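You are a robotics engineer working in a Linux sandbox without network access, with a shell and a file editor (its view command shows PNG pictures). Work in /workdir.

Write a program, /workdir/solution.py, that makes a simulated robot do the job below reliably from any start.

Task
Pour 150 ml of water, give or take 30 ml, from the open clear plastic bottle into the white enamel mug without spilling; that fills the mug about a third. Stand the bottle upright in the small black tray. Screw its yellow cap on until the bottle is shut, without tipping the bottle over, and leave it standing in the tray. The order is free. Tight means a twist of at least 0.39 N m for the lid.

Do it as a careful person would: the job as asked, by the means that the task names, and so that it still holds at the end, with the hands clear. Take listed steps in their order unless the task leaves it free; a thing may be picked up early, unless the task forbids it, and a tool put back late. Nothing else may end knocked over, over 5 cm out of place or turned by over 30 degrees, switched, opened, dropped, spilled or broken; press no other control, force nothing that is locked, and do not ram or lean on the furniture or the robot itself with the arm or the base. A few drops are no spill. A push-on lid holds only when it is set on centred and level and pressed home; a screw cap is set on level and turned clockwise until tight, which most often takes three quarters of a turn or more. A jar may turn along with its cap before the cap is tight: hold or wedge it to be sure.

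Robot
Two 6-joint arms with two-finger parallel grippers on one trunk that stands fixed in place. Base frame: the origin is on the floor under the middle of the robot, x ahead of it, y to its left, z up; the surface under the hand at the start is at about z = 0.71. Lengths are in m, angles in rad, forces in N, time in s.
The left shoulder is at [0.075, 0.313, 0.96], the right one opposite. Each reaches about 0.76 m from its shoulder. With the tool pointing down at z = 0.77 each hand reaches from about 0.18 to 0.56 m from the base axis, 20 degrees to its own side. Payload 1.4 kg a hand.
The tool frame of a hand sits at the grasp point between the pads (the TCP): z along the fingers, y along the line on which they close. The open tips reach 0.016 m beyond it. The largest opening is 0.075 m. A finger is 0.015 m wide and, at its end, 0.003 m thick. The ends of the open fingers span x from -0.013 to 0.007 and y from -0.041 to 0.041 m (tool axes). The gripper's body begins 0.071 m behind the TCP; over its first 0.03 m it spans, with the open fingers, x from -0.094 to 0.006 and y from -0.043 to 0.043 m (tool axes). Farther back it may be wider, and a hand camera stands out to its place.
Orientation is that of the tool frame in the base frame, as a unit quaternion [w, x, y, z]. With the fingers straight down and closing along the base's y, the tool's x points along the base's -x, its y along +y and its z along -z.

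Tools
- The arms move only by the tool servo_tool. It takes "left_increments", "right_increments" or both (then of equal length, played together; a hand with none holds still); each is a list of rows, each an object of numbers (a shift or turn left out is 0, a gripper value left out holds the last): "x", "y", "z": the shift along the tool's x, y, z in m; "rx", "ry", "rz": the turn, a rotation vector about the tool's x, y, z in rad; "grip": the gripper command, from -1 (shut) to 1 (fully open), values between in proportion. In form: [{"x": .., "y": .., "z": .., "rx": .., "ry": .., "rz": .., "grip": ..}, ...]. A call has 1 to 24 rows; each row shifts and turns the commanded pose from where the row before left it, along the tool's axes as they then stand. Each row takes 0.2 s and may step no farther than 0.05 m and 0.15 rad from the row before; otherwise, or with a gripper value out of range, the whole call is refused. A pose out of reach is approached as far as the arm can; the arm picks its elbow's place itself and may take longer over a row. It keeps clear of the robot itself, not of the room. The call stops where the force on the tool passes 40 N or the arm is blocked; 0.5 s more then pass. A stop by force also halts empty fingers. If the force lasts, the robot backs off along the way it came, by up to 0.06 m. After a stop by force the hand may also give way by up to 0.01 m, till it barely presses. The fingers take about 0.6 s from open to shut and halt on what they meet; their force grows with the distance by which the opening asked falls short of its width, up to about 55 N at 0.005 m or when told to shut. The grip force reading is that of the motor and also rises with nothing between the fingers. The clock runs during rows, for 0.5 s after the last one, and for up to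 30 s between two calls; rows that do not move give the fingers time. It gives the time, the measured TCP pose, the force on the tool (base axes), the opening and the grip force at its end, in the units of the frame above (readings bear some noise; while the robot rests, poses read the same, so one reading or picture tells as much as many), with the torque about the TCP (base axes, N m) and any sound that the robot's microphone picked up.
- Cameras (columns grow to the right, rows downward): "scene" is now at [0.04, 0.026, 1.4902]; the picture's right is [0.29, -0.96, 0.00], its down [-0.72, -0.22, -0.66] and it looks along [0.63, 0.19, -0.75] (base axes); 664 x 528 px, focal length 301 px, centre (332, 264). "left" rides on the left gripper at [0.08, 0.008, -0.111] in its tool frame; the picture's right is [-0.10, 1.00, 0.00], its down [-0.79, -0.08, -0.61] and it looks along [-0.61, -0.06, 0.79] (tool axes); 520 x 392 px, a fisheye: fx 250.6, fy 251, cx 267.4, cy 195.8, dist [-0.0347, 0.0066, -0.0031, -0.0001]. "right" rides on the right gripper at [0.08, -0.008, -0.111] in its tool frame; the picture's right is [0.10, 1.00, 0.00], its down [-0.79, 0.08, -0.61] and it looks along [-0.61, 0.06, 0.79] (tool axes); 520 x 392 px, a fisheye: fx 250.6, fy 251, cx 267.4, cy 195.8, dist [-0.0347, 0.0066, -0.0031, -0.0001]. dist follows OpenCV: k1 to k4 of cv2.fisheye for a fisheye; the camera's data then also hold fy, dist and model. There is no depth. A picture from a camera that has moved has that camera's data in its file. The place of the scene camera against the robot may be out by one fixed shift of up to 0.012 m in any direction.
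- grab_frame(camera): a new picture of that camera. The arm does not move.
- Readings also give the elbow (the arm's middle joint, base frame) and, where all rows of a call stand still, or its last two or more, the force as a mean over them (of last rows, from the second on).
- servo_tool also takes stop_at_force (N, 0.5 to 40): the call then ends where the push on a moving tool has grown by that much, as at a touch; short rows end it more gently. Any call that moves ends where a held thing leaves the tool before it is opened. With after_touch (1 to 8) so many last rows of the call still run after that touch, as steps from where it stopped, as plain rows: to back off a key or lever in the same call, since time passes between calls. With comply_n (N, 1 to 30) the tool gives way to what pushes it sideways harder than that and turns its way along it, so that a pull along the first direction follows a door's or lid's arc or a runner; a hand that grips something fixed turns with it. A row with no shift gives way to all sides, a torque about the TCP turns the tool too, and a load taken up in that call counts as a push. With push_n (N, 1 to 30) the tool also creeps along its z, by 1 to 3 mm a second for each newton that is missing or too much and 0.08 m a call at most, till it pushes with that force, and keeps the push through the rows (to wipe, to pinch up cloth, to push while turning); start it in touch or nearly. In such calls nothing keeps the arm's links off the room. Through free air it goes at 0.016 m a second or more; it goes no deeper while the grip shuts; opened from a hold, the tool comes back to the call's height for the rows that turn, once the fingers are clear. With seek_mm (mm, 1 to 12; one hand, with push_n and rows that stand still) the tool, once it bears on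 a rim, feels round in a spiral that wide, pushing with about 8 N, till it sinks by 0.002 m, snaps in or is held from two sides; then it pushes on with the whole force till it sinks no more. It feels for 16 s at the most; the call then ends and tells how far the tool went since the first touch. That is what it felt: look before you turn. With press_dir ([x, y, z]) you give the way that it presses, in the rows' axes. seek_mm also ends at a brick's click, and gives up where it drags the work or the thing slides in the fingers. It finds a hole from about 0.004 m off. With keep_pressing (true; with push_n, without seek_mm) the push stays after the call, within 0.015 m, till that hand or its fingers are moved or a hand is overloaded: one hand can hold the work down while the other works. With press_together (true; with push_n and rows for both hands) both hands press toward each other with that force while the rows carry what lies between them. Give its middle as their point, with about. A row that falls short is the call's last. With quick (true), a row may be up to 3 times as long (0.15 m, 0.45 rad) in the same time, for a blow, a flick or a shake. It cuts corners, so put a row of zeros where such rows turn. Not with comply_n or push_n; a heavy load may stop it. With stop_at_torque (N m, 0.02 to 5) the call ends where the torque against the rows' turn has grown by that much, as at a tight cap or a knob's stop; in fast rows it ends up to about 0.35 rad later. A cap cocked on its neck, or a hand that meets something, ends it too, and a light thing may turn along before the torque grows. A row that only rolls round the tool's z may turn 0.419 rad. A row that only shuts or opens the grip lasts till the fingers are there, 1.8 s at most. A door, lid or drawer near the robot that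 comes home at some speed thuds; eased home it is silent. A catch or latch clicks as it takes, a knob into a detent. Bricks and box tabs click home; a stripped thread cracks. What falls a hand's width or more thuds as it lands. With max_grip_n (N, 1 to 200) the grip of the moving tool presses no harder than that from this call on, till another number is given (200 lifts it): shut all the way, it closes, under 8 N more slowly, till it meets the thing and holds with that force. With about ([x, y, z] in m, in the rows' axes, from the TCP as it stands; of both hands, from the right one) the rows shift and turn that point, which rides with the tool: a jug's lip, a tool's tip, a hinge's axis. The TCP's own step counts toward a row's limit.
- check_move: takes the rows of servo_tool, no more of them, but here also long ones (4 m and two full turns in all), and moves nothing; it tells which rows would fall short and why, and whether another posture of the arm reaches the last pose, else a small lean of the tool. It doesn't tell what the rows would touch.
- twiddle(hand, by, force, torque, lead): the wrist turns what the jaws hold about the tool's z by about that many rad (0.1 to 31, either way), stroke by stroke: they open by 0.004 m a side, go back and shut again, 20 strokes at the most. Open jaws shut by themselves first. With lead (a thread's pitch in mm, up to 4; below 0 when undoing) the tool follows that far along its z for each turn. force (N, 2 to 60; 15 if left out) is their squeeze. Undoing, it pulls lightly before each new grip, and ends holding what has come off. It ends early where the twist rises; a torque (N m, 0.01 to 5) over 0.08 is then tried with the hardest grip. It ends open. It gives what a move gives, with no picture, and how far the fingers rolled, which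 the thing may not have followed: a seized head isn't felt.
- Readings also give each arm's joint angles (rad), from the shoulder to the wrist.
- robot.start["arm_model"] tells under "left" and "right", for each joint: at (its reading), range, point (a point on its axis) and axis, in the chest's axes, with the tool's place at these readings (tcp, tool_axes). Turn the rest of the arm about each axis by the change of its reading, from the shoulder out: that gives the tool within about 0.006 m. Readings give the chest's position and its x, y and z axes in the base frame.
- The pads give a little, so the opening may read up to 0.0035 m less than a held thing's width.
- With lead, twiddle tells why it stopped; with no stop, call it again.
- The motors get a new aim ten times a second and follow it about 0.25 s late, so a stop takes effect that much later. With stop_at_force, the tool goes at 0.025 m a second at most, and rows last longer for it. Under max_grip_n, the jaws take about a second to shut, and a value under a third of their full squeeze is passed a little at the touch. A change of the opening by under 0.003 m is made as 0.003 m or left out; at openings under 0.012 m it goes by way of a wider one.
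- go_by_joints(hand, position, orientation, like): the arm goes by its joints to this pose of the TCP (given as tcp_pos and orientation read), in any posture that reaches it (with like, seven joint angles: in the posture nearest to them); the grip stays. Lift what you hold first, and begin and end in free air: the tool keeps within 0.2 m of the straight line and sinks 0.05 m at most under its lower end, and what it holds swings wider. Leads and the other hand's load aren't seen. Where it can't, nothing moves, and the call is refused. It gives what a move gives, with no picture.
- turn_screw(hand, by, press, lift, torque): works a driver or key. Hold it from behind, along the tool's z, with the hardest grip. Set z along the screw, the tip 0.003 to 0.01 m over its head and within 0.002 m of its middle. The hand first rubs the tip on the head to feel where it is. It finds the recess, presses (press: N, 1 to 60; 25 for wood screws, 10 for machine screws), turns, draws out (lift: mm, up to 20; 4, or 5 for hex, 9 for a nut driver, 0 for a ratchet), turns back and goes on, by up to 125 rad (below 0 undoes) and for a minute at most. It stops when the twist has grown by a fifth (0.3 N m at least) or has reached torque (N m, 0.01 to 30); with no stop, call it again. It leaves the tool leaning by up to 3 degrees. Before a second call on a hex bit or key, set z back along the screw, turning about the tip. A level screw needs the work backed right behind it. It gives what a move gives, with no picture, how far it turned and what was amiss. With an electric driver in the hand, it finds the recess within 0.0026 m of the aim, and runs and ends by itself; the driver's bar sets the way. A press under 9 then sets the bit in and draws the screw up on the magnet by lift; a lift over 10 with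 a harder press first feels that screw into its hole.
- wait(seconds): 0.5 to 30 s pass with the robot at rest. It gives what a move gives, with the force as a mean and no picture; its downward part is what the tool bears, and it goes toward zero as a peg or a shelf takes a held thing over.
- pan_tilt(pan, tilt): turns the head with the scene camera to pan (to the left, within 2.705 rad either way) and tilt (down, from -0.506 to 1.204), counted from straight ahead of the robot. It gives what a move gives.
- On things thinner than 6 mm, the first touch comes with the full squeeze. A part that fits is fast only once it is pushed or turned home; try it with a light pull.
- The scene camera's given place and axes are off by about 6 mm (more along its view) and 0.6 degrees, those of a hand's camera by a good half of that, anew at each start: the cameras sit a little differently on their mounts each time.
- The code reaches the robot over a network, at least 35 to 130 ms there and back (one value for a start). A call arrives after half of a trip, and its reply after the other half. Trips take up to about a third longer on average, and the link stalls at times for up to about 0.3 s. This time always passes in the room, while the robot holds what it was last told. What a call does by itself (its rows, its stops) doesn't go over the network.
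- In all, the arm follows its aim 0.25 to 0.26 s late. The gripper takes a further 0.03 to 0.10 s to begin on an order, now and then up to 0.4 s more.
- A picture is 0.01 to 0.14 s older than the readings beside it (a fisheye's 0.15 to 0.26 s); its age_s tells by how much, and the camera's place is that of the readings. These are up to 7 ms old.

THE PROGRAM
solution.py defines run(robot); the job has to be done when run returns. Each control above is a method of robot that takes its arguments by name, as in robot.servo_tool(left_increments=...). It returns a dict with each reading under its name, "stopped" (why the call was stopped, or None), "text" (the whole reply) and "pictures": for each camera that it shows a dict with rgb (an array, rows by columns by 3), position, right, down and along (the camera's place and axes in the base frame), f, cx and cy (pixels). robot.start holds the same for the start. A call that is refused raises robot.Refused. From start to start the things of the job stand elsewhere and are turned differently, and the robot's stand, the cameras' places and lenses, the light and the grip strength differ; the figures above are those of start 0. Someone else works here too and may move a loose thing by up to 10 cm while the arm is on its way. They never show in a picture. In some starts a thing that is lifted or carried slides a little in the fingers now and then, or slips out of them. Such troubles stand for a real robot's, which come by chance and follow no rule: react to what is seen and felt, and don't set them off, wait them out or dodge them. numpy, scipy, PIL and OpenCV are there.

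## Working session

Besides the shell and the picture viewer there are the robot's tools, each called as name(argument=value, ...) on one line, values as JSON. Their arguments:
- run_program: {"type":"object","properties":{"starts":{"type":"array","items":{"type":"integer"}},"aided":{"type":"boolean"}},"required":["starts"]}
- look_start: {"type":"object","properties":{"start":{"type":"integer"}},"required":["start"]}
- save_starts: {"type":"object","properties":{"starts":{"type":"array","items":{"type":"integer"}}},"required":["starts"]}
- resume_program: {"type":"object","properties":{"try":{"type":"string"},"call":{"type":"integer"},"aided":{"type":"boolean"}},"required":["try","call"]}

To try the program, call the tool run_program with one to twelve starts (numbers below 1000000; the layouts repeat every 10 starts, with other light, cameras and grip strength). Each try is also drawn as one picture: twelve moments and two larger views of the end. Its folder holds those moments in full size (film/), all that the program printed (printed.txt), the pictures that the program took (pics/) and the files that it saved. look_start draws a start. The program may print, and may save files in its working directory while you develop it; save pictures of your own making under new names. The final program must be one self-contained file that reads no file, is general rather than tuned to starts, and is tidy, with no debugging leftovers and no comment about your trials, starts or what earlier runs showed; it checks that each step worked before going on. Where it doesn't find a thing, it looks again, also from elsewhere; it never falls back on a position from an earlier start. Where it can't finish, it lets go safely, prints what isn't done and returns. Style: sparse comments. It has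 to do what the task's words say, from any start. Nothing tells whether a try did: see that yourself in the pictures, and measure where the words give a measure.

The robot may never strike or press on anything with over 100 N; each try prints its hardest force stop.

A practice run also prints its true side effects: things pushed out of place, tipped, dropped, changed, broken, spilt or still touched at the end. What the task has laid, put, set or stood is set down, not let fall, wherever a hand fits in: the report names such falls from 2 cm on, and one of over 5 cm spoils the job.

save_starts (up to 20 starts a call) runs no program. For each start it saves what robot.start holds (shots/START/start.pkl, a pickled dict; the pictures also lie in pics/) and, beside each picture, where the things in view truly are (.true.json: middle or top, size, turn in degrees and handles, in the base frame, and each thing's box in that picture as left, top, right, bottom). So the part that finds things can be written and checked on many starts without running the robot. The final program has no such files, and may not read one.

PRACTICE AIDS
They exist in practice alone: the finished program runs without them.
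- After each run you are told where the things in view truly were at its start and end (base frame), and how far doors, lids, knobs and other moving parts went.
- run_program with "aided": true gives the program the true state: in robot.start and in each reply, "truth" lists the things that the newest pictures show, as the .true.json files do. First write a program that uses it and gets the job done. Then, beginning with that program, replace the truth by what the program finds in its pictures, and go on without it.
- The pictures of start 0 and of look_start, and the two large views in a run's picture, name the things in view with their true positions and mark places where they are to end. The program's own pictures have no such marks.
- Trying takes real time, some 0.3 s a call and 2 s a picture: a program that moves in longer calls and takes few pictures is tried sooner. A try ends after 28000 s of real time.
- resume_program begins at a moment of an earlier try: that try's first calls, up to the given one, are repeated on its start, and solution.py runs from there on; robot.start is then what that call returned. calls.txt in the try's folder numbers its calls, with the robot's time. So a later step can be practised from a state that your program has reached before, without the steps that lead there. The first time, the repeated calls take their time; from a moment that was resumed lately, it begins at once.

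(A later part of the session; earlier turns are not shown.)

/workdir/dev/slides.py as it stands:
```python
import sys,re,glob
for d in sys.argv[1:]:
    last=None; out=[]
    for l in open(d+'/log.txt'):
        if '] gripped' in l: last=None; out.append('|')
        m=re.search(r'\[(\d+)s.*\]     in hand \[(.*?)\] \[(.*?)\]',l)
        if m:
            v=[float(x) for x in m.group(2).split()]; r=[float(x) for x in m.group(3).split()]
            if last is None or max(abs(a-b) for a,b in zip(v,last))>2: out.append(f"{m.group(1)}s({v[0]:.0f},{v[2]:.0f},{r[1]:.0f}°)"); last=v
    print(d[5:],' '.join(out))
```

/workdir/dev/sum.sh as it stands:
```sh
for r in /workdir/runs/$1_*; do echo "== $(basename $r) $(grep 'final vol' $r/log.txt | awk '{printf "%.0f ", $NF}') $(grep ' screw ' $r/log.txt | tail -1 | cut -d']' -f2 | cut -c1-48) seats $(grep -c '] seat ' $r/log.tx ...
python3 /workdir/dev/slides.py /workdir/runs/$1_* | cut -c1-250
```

run_program(starts=[30,32,33,34,35,36,37,38,39,41], aided=true)

```text
start 30: the program ran to its end; ended at 338 s after 281 calls; force stops 0; side effects: none; picture: runs/032_start30/film.png
truly, at the start (base frame, m): water bottle middle [0.539, 0.193, 0.816], turned -158.0 degrees; enamel mug middle [0.624, -0.088, 0.75], turned -89.0 degrees; small tray middle [0.489, -0.07, 0.725], turned 99.0 degrees; scrap scale tare button middle [0.429, -0.32, 0.729], slid to -0.0 (shut 0.0, open 0.002); scrap scale middle [0.515, -0.265, 0.719], turned -90.0 degrees; finished copper bundle middle [0.5, -0.46, 0.737], turned -105.0 degrees; copper bin middle [0.52, -0.455, 0.752], turned -90.0 degrees; finished copper bundle middle [0.585, -0.45, 0.737], turned -80.0 degrees; plastic bin middle [0.52, -0.625, 0.752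], turned -90.0 degrees; pliers handle middle [0.769, -0.212, 0.721], turned to 0.0 degrees (shut 0.0, open 32.0); lid middle [0.62, 0.03, 0.716], turned -90.0 degrees; combination pliers middle [0.815, -0.222, 0.72], turned -138.0 degrees
truly, at the end (base frame, m): water bottle middle [0.49, -0.073, 0.82], turned 141.0 degrees; enamel mug middle [0.624, -0.088, 0.75], turned -89.0 degrees; small tray middle [0.486, -0.073, 0.725], turned 99.0 degrees; scrap scale tare button middle [0.429, -0.32, 0.729], slid to -0.0 (shut 0.0, open 0.002); copper wire ball middle [0.421, 0.487, 0.728], turned -62.0 degrees; finished copper bundle middle [0.5, -0.46, 0.737], turned -105.0 degrees; copper bin middle [0.52, -0.455, 0.752], turned -90.0 degrees; plain winding frame middle [0.5, 0.581, 0.791], turned -53.0 degrees; copper wire middle [0.557, 0.544, 0.771]; nearly stripped stator middle [0.533, 0.606, 0.791], turned -53.0 degrees; scrap scale middle [0.515, -0.265, 0.719], turned -90.0 degrees; lid middle [0.49, -0.073, 0.924], turned 58.0 degrees; finished copper bundle middle [0.585, -0.45, 0.737], turned -80.0 degrees; terminal winding frame middle [0.566, 0.631, 0.792], turned -53.0 degrees; plastic bin middle [0.52, -0.625, 0.752], turned -90.0 degrees
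truly, parts that move: scrap scale tare button slides from 0 (shut) to 2 (open) mm: -0 at the start, -0 to -0 on the way, -0 at the end; pliers handle turns from 0 (shut) to 32 (open) degrees: 0 at the start, 0 to 0 on the way, 0 at the end
Trouble: the left arm stopped: stopped in row 3 (left hand): the held thing left the tool; the commanded pose is now the measured one.
Done: about 160 ml are in the mug and the shut bottle stands in the tray.

start 32: the program ran to its end; ended at 309 s after 260 calls; force stops 0; side effects: none; picture: runs/032_start32/film.png
truly, at the start (base frame, m): water bottle middle [0.524, 0.126, 0.816], turned 86.0 degrees; enamel mug middle [0.618, -0.137, 0.75], turned 88.0 degrees; small tray middle [0.473, -0.071, 0.725], turned -105.0 degrees; scrap scale tare button middle [0.429, -0.37, 0.729], slid to -0.0 (shut 0.0, open 0.002); scrap scale middle [0.515, -0.315, 0.719], turned -90.0 degrees; copper wire ball middle [0.421, 0.437, 0.728], turned -62.0 degrees; finished copper bundle middle [0.5, -0.51, 0.737], turned -105.0 degrees; copper wire middle [0.557, 0.494, 0.771]; plain winding frame middle [0.5, 0.531, 0.791], turned -53.0 degrees; copper bin middle [0.52, -0.505, 0.752], turned -90.0 degrees; nearly stripped stator middle [0.533, 0.556, 0.791], turned -53.0 degrees; finished copper bundle middle [0.585, -0.5, 0.737], turned -80.0 degrees; terminal winding frame middle [0.566, 0.581, 0.792], turned -53.0 degrees; lid middle [0.62, -0.02, 0.716], turned -90.0 degrees; pliers handle middle [0.769, -0.262, 0.721], turned to 0.0 degrees (shut 0.0, open 32.0); plastic bin middle [0.52, -0.675, 0.752], turned -90.0 degrees
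truly, at the end (base frame, m): water bottle middle [0.469, -0.069, 0.82], turned 134.0 degrees; enamel mug middle [0.618, -0.137, 0.75], turned 88.0 degrees; small tray middle [0.471, -0.073, 0.725], turned -105.0 degrees; scrap scale tare button middle [0.429, -0.37, 0.729], slid to -0.0 (shut 0.0, open 0.002); copper wire ball middle [0.421, 0.437, 0.728], turned -62.0 degrees; plain winding frame middle [0.5, 0.531, 0.791], turned -53.0 degrees; nearly stripped stator middle [0.533, 0.556, 0.791], turned -53.0 degrees; copper wire middle [0.557, 0.494, 0.771]; finished copper bundle middle [0.5, -0.51, 0.737], turned -105.0 degrees; scrap scale middle [0.515, -0.315, 0.719], turned -90.0 degrees; copper bin middle [0.52, -0.505, 0.752], turned -90.0 degrees; terminal winding frame middle [0.566, 0.581, 0.792], turned -53.0 degrees; lid middle [0.469, -0.069, 0.924], turned 26.0 degrees; finished copper bundle middle [0.585, -0.5, 0.737], turned -80.0 degrees; plastic bin middle [0.52, -0.675, 0.752], turned -90.0 degrees
truly, parts that move: scrap scale tare button slides from 0 (shut) to 2 (open) mm: -0 at the start, -0 to -0 on the way, -0 at the end; pliers handle turns from 0 (shut) to 32 (open) degrees: 0 at the start, 0 to 0 on the way, 0 at the end
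Done: about 150 ml are in the mug and the shut bottle stands in the tray.

start 33: the program ran to its end; ended at 313 s after 255 calls; force stops 0; side effects: none; picture: runs/032_start33/film.png
truly, at the start (base frame, m): water bottle middle [0.538, 0.203, 0.816], turned 133.0 degrees; enamel mug middle [0.687, -0.024, 0.75], turned -93.0 degrees; small tray middle [0.516, 0.005, 0.725], turned -34.0 degrees; scrap scale tare button middle [0.479, -0.27, 0.729], slid to -0.0 (shut 0.0, open 0.002); finished copper bundle middle [0.55, -0.41, 0.737], turned -105.0 degrees; scrap scale middle [0.565, -0.215, 0.719], turned -90.0 degrees; copper bin middle [0.57, -0.405, 0.752], turned -90.0 degrees; finished copper bundle middle [0.635, -0.4, 0.737], turned -80.0 degrees; plastic bin middle [0.57, -0.575, 0.752], turned -90.0 degrees
truly, at the end (base frame, m): water bottle middle [0.517, 0.001, 0.82], turned 89.0 degrees; enamel mug middle [0.687, -0.024, 0.75], turned -93.0 degrees; small tray middle [0.518, 0.002, 0.725], turned -34.0 degrees; scrap scale tare button middle [0.479, -0.27, 0.729], slid to -0.0 (shut 0.0, open 0.002); finished copper bundle middle [0.55, -0.41, 0.737], turned -105.0 degrees; copper wire ball middle [0.471, 0.537, 0.728], turned -62.0 degrees; copper bin middle [0.57, -0.405, 0.752], turned -90.0 degrees; plastic bin middle [0.57, -0.575, 0.752], turned -90.0 degrees; plain winding frame middle [0.55, 0.631, 0.791], turned -53.0 degrees; finished copper bundle middle [0.635, -0.4, 0.737], turned -80.0 degrees; scrap scale middle [0.565, -0.215, 0.719], turned -90.0 degrees; lid middle [0.517, 0.001, 0.924], turned 37.0 degrees; copper wire middle [0.607, 0.594, 0.771]; nearly stripped stator middle [0.583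, 0.656, 0.791], turned -53.0 degrees
truly, parts that move: scrap scale tare button slides from 0 (shut) to 2 (open) mm: -0 at the start, -0 to -0 on the way, -0 at the end; pliers handle turns from 0 (shut) to 32 (open) degrees: 0 at the start, 0 to 0 on the way, 0 at the end
Done: about 163 ml are in the mug and the shut bottle stands in the tray.

start 34: the program ran to its end; ended at 526 s after 427 calls; force stops 0; side effects: none; picture: runs/032_start34/film.png
truly, at the start (base frame, m): water bottle middle [0.651, -0.007, 0.816], turned 175.0 degrees; enamel mug middle [0.72, -0.195, 0.75], turned -90.0 degrees; small tray middle [0.507, 0.011, 0.725], turned -1.0 degrees; copper wire ball middle [0.471, 0.387, 0.728], turned -62.0 degrees; plain winding frame middle [0.55, 0.481, 0.791], turned -53.0 degrees; nearly stripped stator middle [0.583, 0.506, 0.791], turned -53.0 degrees; copper wire middle [0.607, 0.443, 0.771]; terminal winding frame middle [0.616, 0.531, 0.792], turned -53.0 degrees
truly, at the end (base frame, m): water bottle middle [0.506, 0.008, 0.82], turned 160.0 degrees; enamel mug middle [0.72, -0.195, 0.75], turned -90.0 degrees; small tray middle [0.508, 0.007, 0.725], turned -1.0 degrees; copper wire ball middle [0.471, 0.387, 0.728], turned -62.0 degrees; plain winding frame middle [0.55, 0.481, 0.791], turned -53.0 degrees; scrap scale tare button middle [0.479, -0.42, 0.729], slid to -0.0 (shut 0.0, open 0.002); nearly stripped stator middle [0.583, 0.506, 0.791], turned -53.0 degrees; copper wire middle [0.607, 0.443, 0.771]; terminal winding frame middle [0.616, 0.531, 0.792], turned -53.0 degrees; scrap scale middle [0.565, -0.365, 0.719], turned -90.0 degrees; finished copper bundle middle [0.55,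 -0.56, 0.737], turned -105.0 degrees; copper bin middle [0.57, -0.555, 0.752], turned -90.0 degrees; lid middle [0.506, 0.008, 0.924], turned 52.0 degrees
truly, parts that move: scrap scale tare button slides from 0 (shut) to 2 (open) mm: -0 at the start, -0 to -0 on the way, -0 at the end; pliers handle turns from 0 (shut) to 32 (open) degrees: 0 at the start, 0 to 0 on the way, 0 at the end
Trouble: the right arm stopped: stopped in row 3 (right hand): the held thing left the tool; the commanded pose is now the measured one.
Trouble: the right arm stopped: stopped in row 3 (right hand): the held thing left the tool; the commanded pose is now the measured one.
Trouble: the right arm stopped: stopped in row 3 (right hand): the held thing left the tool; the commanded pose is now the measured one.
Trouble: there is too little water in the mug.
Done: about 155 ml are in the mug and the shut bottle stands in the tray.

start 35: the program ran to its end; ended at 379 s after 316 calls; force stops 0; side effects: none; picture: runs/032_start35/film.png
truly, at the start (base frame, m): water bottle middle [0.547, 0.179, 0.816], turned -58.0 degrees; enamel mug middle [0.72, -0.145, 0.75], turned -90.0 degrees; small tray middle [0.527, 0.026, 0.725], turned -75.0 degrees; scrap scale tare button middle [0.479, -0.37, 0.729], slid to -0.0 (shut 0.0, open 0.002); scrap scale middle [0.565, -0.315, 0.719], turned -90.0 degrees; finished copper bundle middle [0.55, -0.51, 0.737], turned -105.0 degrees; copper bin middle [0.57, -0.505, 0.752], turned -90.0 degrees; finished copper bundle middle [0.635, -0.5, 0.737], turned -80.0 degrees; lid middle [0.67, -0.02, 0.716], turned -90.0 degrees; copper wire ball middle [0.471, 0.437, 0.728], turned -62.0 degrees; plastic bin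 middle [0.57, -0.675, 0.752], turned -90.0 degrees
truly, at the end (base frame, m): water bottle middle [0.53, 0.022, 0.82], turned -118.0 degrees; enamel mug middle [0.72, -0.145, 0.75], turned -90.0 degrees; small tray middle [0.529, 0.02, 0.725], turned -76.0 degrees; copper wire ball middle [0.471, 0.437, 0.728], turned -62.0 degrees; scrap scale tare button middle [0.479, -0.37, 0.729], slid to -0.0 (shut 0.0, open 0.002); plain winding frame middle [0.55, 0.531, 0.791], turned -53.0 degrees; nearly stripped stator middle [0.583, 0.556, 0.791], turned -53.0 degrees; finished copper bundle middle [0.55, -0.51, 0.737], turned -105.0 degrees; copper wire middle [0.607, 0.494, 0.771]; scrap scale middle [0.565, -0.315, 0.719], turned -90.0 degrees; copper bin middle [0.57, -0.505, 0.752], turned -90.0 degrees; terminal winding frame middle [0.616, 0.581, 0.792], turned -53.0 degrees; lid middle [0.53, 0.022, 0.924], turned 35.0 degrees; finished copper bundle middle [0.635, -0.5, 0.737], turned -80.0 degrees
truly, parts that move: scrap scale tare button slides from 0 (shut) to 2 (open) mm: -0 at the start, -0 to -0 on the way, -0 at the end; pliers handle turns from 0 (shut) to 32 (open) degrees: 0 at the start, 0 to 0 on the way, 0 at the end
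Done: about 163 ml are in the mug and the shut bottle stands in the tray.

start 36: the program ran to its end; ended at 268 s after 188 calls; force stops 0; side effects: none; picture: runs/032_start36/film.png
truly, at the start (base frame, m): water bottle middle [0.453, 0.178, 0.816], turned -29.0 degrees; enamel mug middle [0.607, -0.116, 0.75], turned -77.0 degrees; small tray middle [0.486, 0.049, 0.725], turned -175.0 degrees; scrap scale tare button middle [0.429, -0.37, 0.729], slid to -0.0 (shut 0.0, open 0.002); scrap scale middle [0.515, -0.315, 0.719], turned -90.0 degrees; finished copper bundle middle [0.5, -0.51, 0.737], turned -105.0 degrees; copper bin middle [0.52, -0.505, 0.752], turned -90.0 degrees; finished copper bundle middle [0.585, -0.5, 0.737], turned -80.0 degrees; copper wire ball middle [0.421, 0.437, 0.728], turned -62.0 degrees; plain winding frame middle [0.5, 0.531, 0.791], turned -53.0 degrees; nearly stripped stator middle [0.533, 0.556, 0.791], turned -53.0 degrees; lid middle [0.62, -0.02, 0.716], turned -90.0 degrees; pliers handle middle [0.769, -0.262, 0.721], turned to 0.0 degrees (shut 0.0, open 32.0); terminal winding frame middle [0.566, 0.581, 0.792], turned -53.0 degrees; copper wire middle [0.557, 0.494, 0.771]; plastic bin middle [0.52, -0.675, 0.752], turned -90.0 degrees
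truly, at the end (base frame, m): water bottle middle [0.453, 0.178, 0.816], turned -29.0 degrees; enamel mug middle [0.607, -0.116, 0.75], turned -77.0 degrees; small tray middle [0.486, 0.049, 0.725], turned -175.0 degrees; scrap scale tare button middle [0.429, -0.37, 0.729], slid to -0.0 (shut 0.0, open 0.002); copper wire ball middle [0.421, 0.437, 0.728], turned -62.0 degrees; plain winding frame middle [0.5, 0.531, 0.791], turned -53.0 degrees; nearly stripped stator middle [0.533, 0.556, 0.791], turned -53.0 degrees; finished copper bundle middle [0.5, -0.51, 0.737], turned -105.0 degrees; copper wire middle [0.557, 0.494, 0.771]; copper bin middle [0.52, -0.505, 0.752], turned -90.0 degrees; scrap scale middle [0.515, -0.315, 0.719], turned -90.0 degrees; terminal winding frame middle [0.566, 0.581, 0.792], turned -53.0 degrees; finished copper bundle middle [0.585, -0.5, 0.737], turned -80.0 degrees; plastic bin middle [0.52, -0.675, 0.752], turned -90.0 degrees
truly, parts that move: scrap scale tare button slides from 0 (shut) to 2 (open) mm: -0 at the start, -0 to -0 on the way, -0 at the end; pliers handle turns from 0 (shut) to 32 (open) degrees: 0 at the start, 0 to 0 on the way, 0 at the end
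Trouble: the fingers did not close on the bottle.
Trouble: the fingers did not close on the bottle.
Trouble: the fingers did not close on the bottle.
Trouble: the fingers did not close on the bottle.
Trouble: the fingers did not close on the bottle.
Trouble: the fingers did not close on the bottle.
Not done: pour the water; screw the cap on; stand the bottle in the tray.

start 37: the program ran to its end; ended at 372 s after 316 calls; force stops 0; side effects: none; picture: runs/032_start37/film.png
truly, at the start (base frame, m): water bottle middle [0.533, 0.28, 0.816], turned 174.0 degrees; enamel mug middle [0.72, -0.045, 0.75], turned -90.0 degrees; small tray middle [0.525, 0.017, 0.725], turned 59.0 degrees; scrap scale tare button middle [0.479, -0.27, 0.729], slid to -0.0 (shut 0.0, open 0.002); finished copper bundle middle [0.55, -0.41, 0.737], turned -105.0 degrees; scrap scale middle [0.565, -0.215, 0.719], turned -90.0 degrees; copper bin middle [0.57, -0.405, 0.752], turned -90.0 degrees; finished copper bundle middle [0.635, -0.4, 0.737], turned -80.0 degrees; plastic bin middle [0.57, -0.575, 0.752], turned -90.0 degrees; copper wire ball middle [0.471, 0.537, 0.728], turned -62.0 degrees; plain winding frame middle [0.55, 0.631, 0.791], turned -53.0 degrees
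truly, at the end (base frame, m): water bottle middle [0.519, 0.026, 0.82], turned 115.0 degrees; enamel mug middle [0.72, -0.045, 0.75], turned -90.0 degrees; small tray middle [0.523, 0.016, 0.725], turned 59.0 degrees; scrap scale tare button middle [0.479, -0.27, 0.729], slid to -0.0 (shut 0.0, open 0.002); copper wire ball middle [0.471, 0.537, 0.728], turned -62.0 degrees; finished copper bundle middle [0.55, -0.41, 0.737], turned -105.0 degrees; copper bin middle [0.57, -0.405, 0.752], turned -90.0 degrees; plain winding frame middle [0.55, 0.631, 0.791], turned -53.0 degrees; plastic bin middle [0.57, -0.575, 0.752], turned -90.0 degrees; scrap scale middle [0.565, -0.215, 0.719], turned -90.0 degrees; finished copper bundle middle [0.635, -0.4, 0.737], turned -80.0 degrees; copper wire middle [0.607, 0.594, 0.771]; nearly stripped stator middle [0.583, 0.656, 0.791], turned -53.0 degrees; lid middle [0.519, 0.026, 0.924], turned 22.0 degrees
truly, parts that move: scrap scale tare button slides from 0 (shut) to 2 (open) mm: -0 at the start, -0 to -0 on the way, -0 at the end; pliers handle turns from 0 (shut) to 32 (open) degrees: 0 at the start, 0 to 0 on the way, 0 at the end
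Done: about 158 ml are in the mug and the shut bottle stands in the tray.

start 38: the program ran to its end; ended at 537 s after 393 calls; force stops 0; side effects: none; picture: runs/032_start38/film.png
truly, at the start (base frame, m): water bottle middle [0.533, 0.135, 0.816], turned -18.0 degrees; enamel mug middle [0.72, -0.095, 0.75], turned -90.0 degrees; small tray middle [0.543, -0.087, 0.725], turned -7.0 degrees; scrap scale tare button middle [0.479, -0.32, 0.729], slid to -0.0 (shut 0.0, open 0.002); scrap scale middle [0.565, -0.265, 0.719], turned -90.0 degrees; finished copper bundle middle [0.55, -0.46, 0.737], turned -105.0 degrees; copper bin middle [0.57, -0.455, 0.752], turned -90.0 degrees; copper wire ball middle [0.471, 0.487, 0.728], turned -62.0 degrees; plastic bin middle [0.57, -0.625, 0.752], turned -90.0 degrees; plain winding frame middle [0.55, 0.581, 0.791], turned -53.0 degrees; nearly stripped stator middle [0.583, 0.606, 0.791], turned -53.0 degrees; copper wire middle [0.607, 0.544, 0.771]
truly, at the end (base frame, m): water bottle middle [0.551, -0.079, 0.82], turned -96.0 degrees; enamel mug middle [0.72, -0.095, 0.75], turned -90.0 degrees; small tray middle [0.545, -0.087, 0.725], turned -7.0 degrees; copper wire ball middle [0.471, 0.487, 0.728], turned -62.0 degrees; scrap scale tare button middle [0.479, -0.32, 0.729], slid to -0.0 (shut 0.0, open 0.002); plain winding frame middle [0.55, 0.581, 0.791], turned -53.0 degrees; finished copper bundle middle [0.55, -0.46, 0.737], turned -105.0 degrees; copper bin middle [0.57, -0.455, 0.752], turned -90.0 degrees; nearly stripped stator middle [0.583, 0.606, 0.791], turned -53.0 degrees; lid middle [0.551, -0.079, 0.924], turned 30.0 degrees; copper wire middle [0.607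, 0.544, 0.771]; scrap scale middle [0.565, -0.265, 0.719], turned -90.0 degrees; terminal winding frame middle [0.616, 0.631, 0.792], turned -53.0 degrees; finished copper bundle middle [0.635, -0.45, 0.737], turned -80.0 degrees
truly, parts that move: scrap scale tare button slides from 0 (shut) to 2 (open) mm: -0 at the start, -0 to -0 on the way, -0 at the end; pliers handle turns from 0 (shut) to 32 (open) degrees: 0 at the start, 0 to 0 on the way, 0 at the end
Trouble: the right arm stopped: stopped in row 3 (right hand): the held thing left the tool; the commanded pose is now the measured one.
Trouble: the left camera does not see the label where it should be.
Trouble: the left camera does not see the label where it should be.
Trouble: the bottle seems to have been moved.
Done: about 143 ml are in the mug and the shut bottle stands in the tray.

start 39: the program ran to its end; ended at 373 s after 323 calls; force stops 0; side effects: none; picture: runs/032_start39/film.png
truly, at the start (base frame, m): water bottle middle [0.555, 0.235, 0.816], turned 69.0 degrees; enamel mug middle [0.72, -0.045, 0.75], turned -90.0 degrees; small tray middle [0.495, -0.004, 0.725], turned 94.0 degrees; scrap scale tare button middle [0.479, -0.27, 0.729], slid to -0.0 (shut 0.0, open 0.002); finished copper bundle middle [0.55, -0.41, 0.737], turned -105.0 degrees; scrap scale middle [0.565, -0.215, 0.719], turned -90.0 degrees; copper bin middle [0.57, -0.405, 0.752], turned -90.0 degrees; finished copper bundle middle [0.635, -0.4, 0.737], turned -80.0 degrees; plastic bin middle [0.57, -0.575, 0.752], turned -90.0 degrees; copper wire ball middle [0.471, 0.537, 0.728], turned -62.0 degrees; plain winding frame middle [0.55, 0.631, 0.791], turned -53.0 degrees
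truly, at the end (base frame, m): water bottle middle [0.496, -0.001, 0.82], turned 58.0 degrees; enamel mug middle [0.72, -0.045, 0.75], turned -90.0 degrees; small tray middle [0.497, -0.004, 0.725], turned 94.0 degrees; scrap scale tare button middle [0.479, -0.27, 0.729], slid to -0.0 (shut 0.0, open 0.002); copper wire ball middle [0.471, 0.537, 0.728], turned -62.0 degrees; finished copper bundle middle [0.55, -0.41, 0.737], turned -105.0 degrees; copper bin middle [0.57, -0.405, 0.752], turned -90.0 degrees; plain winding frame middle [0.55, 0.631, 0.791], turned -53.0 degrees; plastic bin middle [0.57, -0.575, 0.752], turned -90.0 degrees; finished copper bundle middle [0.635, -0.4, 0.737], turned -80.0 degrees; scrap scale middle [0.565, -0.215, 0.719], turned -90.0 degrees; copper wire middle [0.607, 0.594, 0.771]; nearly stripped stator middle [0.583, 0.656, 0.791], turned -53.0 degrees; lid middle [0.496, -0.001, 0.924], turned -5.0 degrees
truly, parts that move: scrap scale tare button slides from 0 (shut) to 2 (open) mm: -0 at the start, -0 to -0 on the way, -0 at the end; pliers handle turns from 0 (shut) to 32 (open) degrees: 0 at the start, 0 to 0 on the way, 0 at the end
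Done: about 160 ml are in the mug and the shut bottle stands in the tray.

start 41: the program ran to its end; ended at 545 s after 441 calls; force stops 0; side effects: none; picture: runs/032_start41/film.png
truly, at the start (base frame, m): water bottle middle [0.521, 0.209, 0.816], turned -91.0 degrees; enamel mug middle [0.72, -0.045, 0.75], turned -90.0 degrees; small tray middle [0.523, 0.005, 0.725], turned 9.0 degrees; scrap scale tare button middle [0.479, -0.27, 0.729], slid to -0.0 (shut 0.0, open 0.002); finished copper bundle middle [0.55, -0.41, 0.737], turned -105.0 degrees; scrap scale middle [0.565, -0.215, 0.719], turned -90.0 degrees; copper bin middle [0.57, -0.405, 0.752], turned -90.0 degrees; finished copper bundle middle [0.635, -0.4, 0.737], turned -80.0 degrees; plastic bin middle [0.57, -0.575, 0.752], turned -90.0 degrees; copper wire ball middle [0.471, 0.537, 0.728], turned -62.0 degrees; plain winding frame middle [0.55, 0.631, 0.791], turned -53.0 degrees
truly, at the end (base frame, m): water bottle middle [0.527, 0.009, 0.82], turned -42.0 degrees; enamel mug middle [0.72, -0.045, 0.75], turned -90.0 degrees; small tray middle [0.524, 0.006, 0.725], turned 9.0 degrees; scrap scale tare button middle [0.479, -0.27, 0.729], slid to -0.0 (shut 0.0, open 0.002); copper wire ball middle [0.471, 0.537, 0.728], turned -62.0 degrees; finished copper bundle middle [0.55, -0.41, 0.737], turned -105.0 degrees; copper bin middle [0.57, -0.405, 0.752], turned -90.0 degrees; plain winding frame middle [0.55, 0.631, 0.791], turned -53.0 degrees; plastic bin middle [0.57, -0.575, 0.752], turned -90.0 degrees; copper wire middle [0.607, 0.594, 0.771]; finished copper bundle middle [0.635, -0.4, 0.737], turned -80.0 degrees; scrap scale middle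 [0.565, -0.215, 0.719], turned -90.0 degrees; nearly stripped stator middle [0.583, 0.656, 0.791], turned -53.0 degrees; terminal winding frame middle [0.616, 0.681, 0.792], turned -53.0 degrees
truly, parts that move: scrap scale tare button slides from 0 (shut) to 2 (open) mm: -0 at the start, -0 to -0 on the way, -0 at the end; pliers handle turns from 0 (shut) to 32 (open) degrees: 0 at the start, 0 to 0 on the way, 0 at the end
Trouble: the bottle has slid too far to pour.
Done: about 160 ml are in the mug and the shut bottle stands in the tray.
```

```bash
cd /workdir && sh dev/sum.sh 032
```

```text
== 032_start30 160   screw 268 T 0.65 ex 0.53 hold -0.41 w 0.0304 z  seats 5
[33s c18 p3] !! servo_tool stopped in row 3 (left hand): the held thing left the tool; the commanded pose is now the measured one None
[38s c22 p3] TROUBLE the left arm stopped: stopped in row 3 (left hand): the held thing left the tool; the commanded pose is now the measured one
== 032_start32 150   screw 264 T 0.66 ex 0.55 hold -0.41 w 0.0304 z  seats 5
== 032_start33 163   screw 261 T 0.64 ex 0.52 hold -0.39 w 0.0304 z  seats 3
== 032_start34 99 155   screw 288 T 0.7 ex 0.60 hold -0.58 w 0.0307 z 9 seats 4
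[46s c26 p5] !! servo_tool stopped in row 3 (right hand): the held thing left the tool; the commanded pose is now the measured one None
[51s c30 p5] TROUBLE the right arm stopped: stopped in row 3 (right hand): the held thing left the tool; the commanded pose is now the measured one
[92s c60 p11] !! servo_tool stopped in row 3 (right hand): the held thing left the tool; the commanded pose is now the measured one None
[96s c64 p11] TROUBLE the right arm stopped: stopped in row 3 (right hand): the held thing left the tool; the commanded pose is now the measured one
[131s c86 p16] !! servo_tool stopped in row 3 (right hand): the held thing left the tool; the commanded pose is now the measured one None
[135s c90 p16] TROUBLE the right arm stopped: stopped in row 3 (right hand): the held thing left the tool; the commanded pose is now the measured one
[241s c203 p65] TROUBLE there is too little water in the mug
== 032_start35 163   screw 292 T 0.65 ex 0.54 hold -0.56 w 0.0304 z  seats 4
== 032_start36   seats 0
[19s c6 p0] !! short ["left hand out of reach, approached as far as the arm can: row 4 (row 4: the arm would meet the robot's body; short by 0.01 m and 0.0 rad)"]
[21s c9 p1] !! short ["left hand out of reach, approached as far as the arm can: row 1 (row 1: the arm would meet the robot's body; short by 0.021 m and 0.017 rad)"]
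[23s c12 p2] !! short ["left hand out of reach, approached as far as the arm can: row 1 (row 1: the arm would meet the robot's body; short by 0.014 m and 0.0 rad)"]
[24s c13 p2] !! short ["left hand out of reach, approached as far as the arm can: row 1 (row 1: the arm would meet the robot's body; short by 0.012 m and 0.017 rad)"]
[25s c14 p2] !! short ["left hand out of reach, approached as far as the arm can: row 1 (row 1: the arm would meet the robot's body; short by 0.012 m and 0.017 rad)"]
[26s c15 p2] !! short ["left hand out of reach, approached as far as the arm can: row 1 (row 1: the arm would meet the robot's body; short by 0.012 m and 0.017 rad)"]
[27s c16 p2] !! short ["left hand out of reach, approached as far as the arm can: row 1 (row 1: the arm would meet the robot's body; short by 0.012 m and 0.017 rad)"]
[29s c19 p3] !! short ["left hand out of reach, approached as far as the arm can: row 1 (row 1: the arm would meet the robot's body; short by 0.012 m and 0.017 rad)"]
[29s c20 p3] !! short ["left hand out of reach, approached as far as the arm can: row 1 (row 1: the arm would meet the robot's body; short by 0.012 m and 0.017 rad)"]
[30s c21 p3] !! short ["left hand out of reach, approached as far as the arm can: row 1 (row 1: the arm would meet the robot's body; short by 0.013 m and 0.017 rad)"]
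[32s c24 p4] !! short ["left hand out of reach, approached as far as the arm can: row 1 (row 1: the arm would meet the robot's body; short by 0.012 m and 0.017 rad)"]
[33s c25 p4] !! short ["left hand out of reach, approached as far as the arm can: row 1 (row 1: the arm would meet the robot's body; short by 0.012 m and 0.017 rad)"]
[34s c26 p4] !! short ["left hand out of reach, approached as far as the arm can: row 1 (row 1: the arm would meet the robot's body; short by 0.012 m and 0.017 rad)"]
[41s c30 p4] !! short ["left hand out of reach, approached as far as the arm can: row 1 (row 1: the arm would meet the robot's body; short by 0.01 m and 0.017 rad)"]
[43s c31 p4] TROUBLE the fingers did not close on the bottle
[64s c37 p5] !! short ["left hand out of reach, approached as far as the arm can: row 5 (row 5: the arm would meet the robot's body; short by 0.01 m and 0.0 rad)"]
[66s c40 p6] !! short ["left hand out of reach, approached as far as the arm can: row 1 (row 1: the arm would meet the robot's body; short by 0.02 m and 0.017 rad)"]
[68s c43 p7] !! short ["left hand out of reach, approached as far as the arm can: row 1 (row 1: the arm would meet the robot's body; short by 0.014 m and 0.017 rad)"]
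[69s c44 p7] !! short ["left hand out of reach, approached as far as the arm can: row 1 (row 1: the arm would meet the robot's body; short by 0.012 m and 0.017 rad)"]
[70s c45 p7] !! short ["left hand out of reach, approached as far as the arm can: row 1 (row 1: the arm would meet the robot's body; short by 0.012 m and 0.017 rad)"]
[70s c46 p7] !! short ["left hand out of reach, approached as far as the arm can: row 1 (row 1: the arm would meet the robot's body; short by 0.012 m and 0.017 rad)"]
[71s c47 p7] !! short ["left hand out of reach, approached as far as the arm can: row 1 (row 1: the arm would meet the robot's body; short by 0.012 m and 0.017 rad)"]
[73s c50 p8] !! short ["left hand out of reach, approached as far as the arm can: row 1 (row 1: the arm would meet the robot's body; short by 0.012 m and 0.017 rad)"]
[74s c51 p8] !! short ["left hand out of reach, approached as far as the arm can: row 1 (row 1: the arm would meet the robot's body; short by 0.012 m and 0.017 rad)"]
[75s c52 p8] !! short ["left hand out of reach, approached as far as the arm can: row 1 (row 1: the arm would meet the robot's body; short by 0.012 m and 0.017 rad)"]
[77s c55 p9] !! short ["left hand out of reach, approached as far as the arm can: row 1 (row 1: the arm would meet the robot's body; short by 0.012 m and 0.017 rad)"]
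[78s c56 p9] !! short ["left hand out of reach, approached as far as the arm can: row 1 (row 1: the arm would meet the robot's body; short by 0.012 m and 0.017 rad)"]
[78s c57 p9] !! short ["left hand out of reach, approached as far as the arm can: row 1 (row 1: the arm would meet the robot's body; short by 0.012 m and 0.017 rad)"]
[82s c59 p9] !! short ["left hand out of reach, approached as far as the arm can: row 1 (row 1: the arm would meet the robot's body; short by 0.042 m and 0.0 rad)"]
[84s c61 p9] !! short ["left hand out of reach, approached as far as the arm can: row 1 (row 1: the arm would meet the robot's body; short by 0.015 m and 0.017 rad)"]
[86s c62 p9] !! short ["left hand out of reach, approached as far as the arm can: row 6 (row 6: the arm would meet the robot's body; short by 0.012 m and 0.017 rad)"]
[86s c62 p9] TROUBLE the fingers did not close on the bottle
[108s c68 p10] !! short ["left hand out of reach, approached as far as the arm can: row 6 (row 6: the arm would meet the robot's body; short by 0.012 m and 0.0 rad)"]
[110s c71 p11] !! short ["left hand out of reach, approached as far as the arm can: row 1 (row 1: the arm would meet the robot's body; short by 0.024 m and 0.017 rad)"]
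[112s c74 p12] !! short ["left hand out of reach, approached as far as the arm can: row 1 (row 1: the arm would meet the robot's body; short by 0.014 m and 0.017 rad)"]
[113s c75 p12] !! short ["left hand out of reach, approached as far as the arm can: row 1 (row 1: the arm would meet the robot's body; short by 0.013 m and 0.017 rad)"]
[114s c76 p12] !! short ["left hand out of reach, approached as far as the arm can: row 1 (row 1: the arm would meet the robot's body; short by 0.013 m and 0.017 rad)"]
[115s c77 p12] !! short ["left hand out of reach, approached as far as the arm can: row 1 (row 1: the arm would meet the robot's body; short by 0.012 m and 0.017 rad)"]
[115s c78 p12] !! short ["left hand out of reach, approached as far as the arm can: row 1 (row 1: the arm would meet the robot's body; short by 0.012 m and 0.017 rad)"]
[117s c81 p13] !! short ["left hand out of reach, approached as far as the arm can: row 1 (row 1: the arm would meet the robot's body; short by 0.012 m and 0.017 rad)"]
[118s c82 p13] !! short ["left hand out of reach, approached as far as the arm can: row 1 (row 1: the arm would meet the robot's body; short by 0.012 m and 0.017 rad)"]
[119s c83 p13] !! short ["left hand out of reach, approached as far as the arm can: row 1 (row 1: the arm would meet the robot's body; short by 0.012 m and 0.017 rad)"]
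[121s c86 p14] !! short ["left hand out of reach, approached as far as the arm can: row 1 (row 1: the arm would meet the robot's body; short by 0.012 m and 0.017 rad)"]
[122s c87 p14] !! short ["left hand out of reach, approached as far as the arm can: row 1 (row 1: the arm would meet the robot's body; short by 0.012 m and 0.017 rad)"]
[122s c88 p14] !! short ["left hand out of reach, approached as far as the arm can: row 1 (row 1: the arm would meet the robot's body; short by 0.012 m and 0.017 rad)"]
[126s c90 p14] !! short ["left hand out of reach, approached as far as the arm can: row 1 (row 1: the arm would meet the robot's body; short by 0.041 m and 0.0 rad)"]
[128s c92 p14] !! short ["left hand out of reach, approached as far as the arm can: row 1 (row 1: the arm would meet the robot's body; short by 0.011 m and 0.017 rad)"]
[130s c93 p14] !! short ['left hand out of reach, approached as far as the arm can: row 5 (row 5: joint 4, 6 at its end (1 is at the shoulder); short by 0.026 m and 0.052 rad)']
[130s c93 p14] TROUBLE the fingers did not close on the bottle
[151s c99 p15] !! short ["left hand out of reach, approached as far as the arm can: row 5 (row 5: the arm would meet the robot's body; short by 0.005 m and 0.0 rad)"]
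[153s c102 p16] !! short ["left hand out of reach, approached as far as the arm can: row 1 (row 1: the arm would meet the robot's body; short by 0.024 m and 0.017 rad)"]
[155s c105 p17] !! short ["left hand out of reach, approached as far as the arm can: row 1 (row 1: the arm would meet the robot's body; short by 0.014 m and 0.017 rad)"]
[156s c106 p17] !! short ["left hand out of reach, approached as far as the arm can: row 1 (row 1: the arm would meet the robot's body; short by 0.012 m and 0.017 rad)"]
[157s c107 p17] !! short ["left hand out of reach, approached as far as the arm can: row 1 (row 1: the arm would meet the robot's body; short by 0.012 m and 0.017 rad)"]
[158s c108 p17] !! short ["left hand out of reach, approached as far as the arm can: row 1 (row 1: the arm would meet the robot's body; short by 0.012 m and 0.017 rad)"]
[158s c109 p17] !! short ["left hand out of reach, approached as far as the arm can: row 1 (row 1: the arm would meet the robot's body; short by 0.012 m and 0.017 rad)"]
[160s c112 p18] !! short ["left hand out of reach, approached as far as the arm can: row 1 (row 1: the arm would meet the robot's body; short by 0.012 m and 0.017 rad)"]
[161s c113 p18] !! short ["left hand out of reach, approached as far as the arm can: row 1 (row 1: the arm would meet the robot's body; short by 0.012 m and 0.017 rad)"]
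[162s c114 p18] !! short ["left hand out of reach, approached as far as the arm can: row 1 (row 1: the arm would meet the robot's body; short by 0.012 m and 0.017 rad)"]
[164s c117 p19] !! short ["left hand out of reach, approached as far as the arm can: row 1 (row 1: the arm would meet the robot's body; short by 0.012 m and 0.017 rad)"]
[165s c118 p19] !! short ["left hand out of reach, approached as far as the arm can: row 1 (row 1: the arm would meet the robot's body; short by 0.012 m and 0.017 rad)"]
[166s c119 p19] !! short ["left hand out of reach, approached as far as the arm can: row 1 (row 1: the arm would meet the robot's body; short by 0.012 m and 0.017 rad)"]
[169s c121 p19] !! short ["left hand out of reach, approached as far as the arm can: row 1 (row 1: the arm would meet the robot's body; short by 0.041 m and 0.0 rad)"]
[172s c123 p19] !! short ["left hand out of reach, approached as far as the arm can: row 1 (row 1: the arm would meet the robot's body; short by 0.015 m and 0.017 rad)"]
[173s c124 p19] !! short ['left hand out of reach, approached as far as the arm can: row 5 (row 5: joint 4, 6 at its end (1 is at the shoulder); short by 0.033 m and 0.07 rad)']
[173s c124 p19] TROUBLE the fingers did not close on the bottle
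[194s c130 p20] !! short ["left hand out of reach, approached as far as the arm can: row 4 (row 4: the arm would meet the robot's body; short by 0.006 m and 0.0 rad)"]
[196s c133 p21] !! short ["left hand out of reach, approached as far as the arm can: row 1 (row 1: the arm would meet the robot's body; short by 0.024 m and 0.017 rad)"]
[198s c136 p22] !! short ["left hand out of reach, approached as far as the arm can: row 1 (row 1: the arm would meet the robot's body; short by 0.013 m and 0.017 rad)"]
[199s c137 p22] !! short ["left hand out of reach, approached as far as the arm can: row 1 (row 1: the arm would meet the robot's body; short by 0.013 m and 0.017 rad)"]
[200s c138 p22] !! short ["left hand out of reach, approached as far as the arm can: row 1 (row 1: the arm would meet the robot's body; short by 0.013 m and 0.017 rad)"]
[200s c139 p22] !! short ["left hand out of reach, approached as far as the arm can: row 1 (row 1: the arm would meet the robot's body; short by 0.012 m and 0.017 rad)"]
[201s c140 p22] !! short ["left hand out of reach, approached as far as the arm can: row 1 (row 1: the arm would meet the robot's body; short by 0.012 m and 0.017 rad)"]
[203s c143 p23] !! short ["left hand out of reach, approached as far as the arm can: row 1 (row 1: the arm would meet the robot's body; short by 0.012 m and 0.017 rad)"]
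[204s c144 p23] !! short ["left hand out of reach, approached as far as the arm can: row 1 (row 1: the arm would meet the robot's body; short by 0.012 m and 0.017 rad)"]
[205s c145 p23] !! short ["left hand out of reach, approached as far as the arm can: row 1 (row 1: the arm would meet the robot's body; short by 0.012 m and 0.017 rad)"]
[207s c148 p24] !! short ["left hand out of reach, approached as far as the arm can: row 1 (row 1: the arm would meet the robot's body; short by 0.013 m and 0.017 rad)"]
[208s c149 p24] !! short ["left hand out of reach, approached as far as the arm can: row 1 (row 1: the arm would meet the robot's body; short by 0.012 m and 0.017 rad)"]
[208s c150 p24] !! short ["left hand out of reach, approached as far as the arm can: row 1 (row 1: the arm would meet the robot's body; short by 0.012 m and 0.017 rad)"]
[212s c152 p24] !! short ["left hand out of reach, approached as far as the arm can: row 1 (row 1: the arm would meet the robot's body; short by 0.041 m and 0.017 rad)"]
[214s c154 p24] !! short ["left hand out of reach, approached as far as the arm can: row 1 (row 1: the arm would meet the robot's body; short by 0.015 m and 0.017 rad)"]
[216s c155 p24] !! short ["left hand out of reach, approached as far as the arm can: row 5 (row 5: the arm would meet the robot's body; short by 0.012 m and 0.017 rad)"]
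[216s c155 p24] TROUBLE the fingers did not close on the bottle
[237s c161 p25] !! short ["left hand out of reach, approached as far as the arm can: row 5 (row 5: the arm would meet the robot's body; short by 0.009 m and 0.0 rad)"]
[239s c164 p26] !! short ["left hand out of reach, approached as far as the arm can: row 1 (row 1: the arm would meet the robot's body; short by 0.021 m and 0.017 rad)"]
[241s c167 p27] !! short ["left hand out of reach, approached as far as the arm can: row 1 (row 1: the arm would meet the robot's body; short by 0.014 m and 0.017 rad)"]
[242s c168 p27] !! short ["left hand out of reach, approached as far as the arm can: row 1 (row 1: the arm would meet the robot's body; short by 0.012 m and 0.017 rad)"]
[243s c169 p27] !! short ["left hand out of reach, approached as far as the arm can: row 1 (row 1: the arm would meet the robot's body; short by 0.012 m and 0.017 rad)"]
[244s c170 p27] !! short ["left hand out of reach, approached as far as the arm can: row 1 (row 1: the arm would meet the robot's body; short by 0.012 m and 0.017 rad)"]
[244s c171 p27] !! short ["left hand out of reach, approached as far as the arm can: row 1 (row 1: the arm would meet the robot's body; short by 0.012 m and 0.017 rad)"]
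[246s c174 p28] !! short ["left hand out of reach, approached as far as the arm can: row 1 (row 1: the arm would meet the robot's body; short by 0.012 m and 0.017 rad)"]
[247s c175 p28] !! short ["left hand out of reach, approached as far as the arm can: row 1 (row 1: the arm would meet the robot's body; short by 0.012 m and 0.017 rad)"]
[248s c176 p28] !! short ["left hand out of reach, approached as far as the arm can: row 1 (row 1: the arm would meet the robot's body; short by 0.012 m and 0.017 rad)"]
[250s c179 p29] !! short ["left hand out of reach, approached as far as the arm can: row 1 (row 1: the arm would meet the robot's body; short by 0.012 m and 0.017 rad)"]
[251s c180 p29] !! short ["left hand out of reach, approached as far as the arm can: row 1 (row 1: the arm would meet the robot's body; short by 0.012 m and 0.017 rad)"]
[252s c181 p29] !! short ["left hand out of reach, approached as far as the arm can: row 1 (row 1: the arm would meet the robot's body; short by 0.012 m and 0.017 rad)"]
[256s c183 p29] !! short ["left hand out of reach, approached as far as the arm can: row 1 (row 1: the arm would meet the robot's body; short by 0.042 m and 0.0 rad)"]
[257s c185 p29] !! short ["left hand out of reach, approached as far as the arm can: row 1 (row 1: the arm would meet the robot's body; short by 0.004 m and 0.0 rad)"]
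[259s c186 p29] !! short ["left hand out of reach, approached as far as the arm can: row 6 (row 6: the arm would meet the robot's body; short by 0.011 m and 0.017 rad)"]
[259s c186 p29] TROUBLE the fingers did not close on the bottle
== 032_start37 158   screw 264 T 0.62 ex 0.51 hold -0.47 w 0.0304 z  seats 4
== 032_start38 143   screw 261 T 0.68 ex 0.55 hold -0.52 w 0.0302 z  seats 3
[113s c71 p16] !! servo_tool stopped in row 3 (right hand): the held thing left the tool; the commanded pose is now the measured one None
[117s c75 p16] TROUBLE the right arm stopped: stopped in row 3 (right hand): the held thing left the tool; the commanded pose is now the measured one
[146s c93 p20] TROUBLE the left camera does not see the label where it should be
[174s c111 p24] TROUBLE the left camera does not see the label where it should be
[390s c283 p88] TROUBLE the bottle seems to have been moved
== 032_start39 160   screw 281 T 0.73 ex 0.62 hold -0.53 w 0.0302 z  seats 6
== 032_start41 160   screw 264 T 0.7 ex 0.59 hold -0.4 w 0.0302 z 93 seats 27
[139s c91 p21] TROUBLE the bottle has slid too far to pour
dir/runs/032_start30 | | 71s(5,107,1°) 153s(8,115,0°) |
dir/runs/032_start32 | 34s(5,109,2°) 106s(8,113,4°) |
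dir/runs/032_start33 | 36s(4,106,1°) 43s(9,109,-2°) 74s(13,110,-4°) |
dir/runs/032_start34 | | | | 171s(5,108,0°) 253s(7,112,-1°) 262s(13,120,-3°) 330s(18,122,-5°) |
dir/runs/032_start35 | 37s(5,108,1°) | 95s(4,108,1°) |
dir/runs/032_start36 | | | | | |
dir/runs/032_start37 | 33s(4,107,1°) | 96s(5,108,1°) |
dir/runs/032_start38 | 34s(5,109,2°) 48s(7,111,3°) | | 225s(4,107,0°) |
dir/runs/032_start39 | 38s(4,110,1°) | 96s(4,108,1°) |
dir/runs/032_start41 | 37s(5,109,2°) | 105s(4,107,1°) | 174s(5,108,2°) |
```

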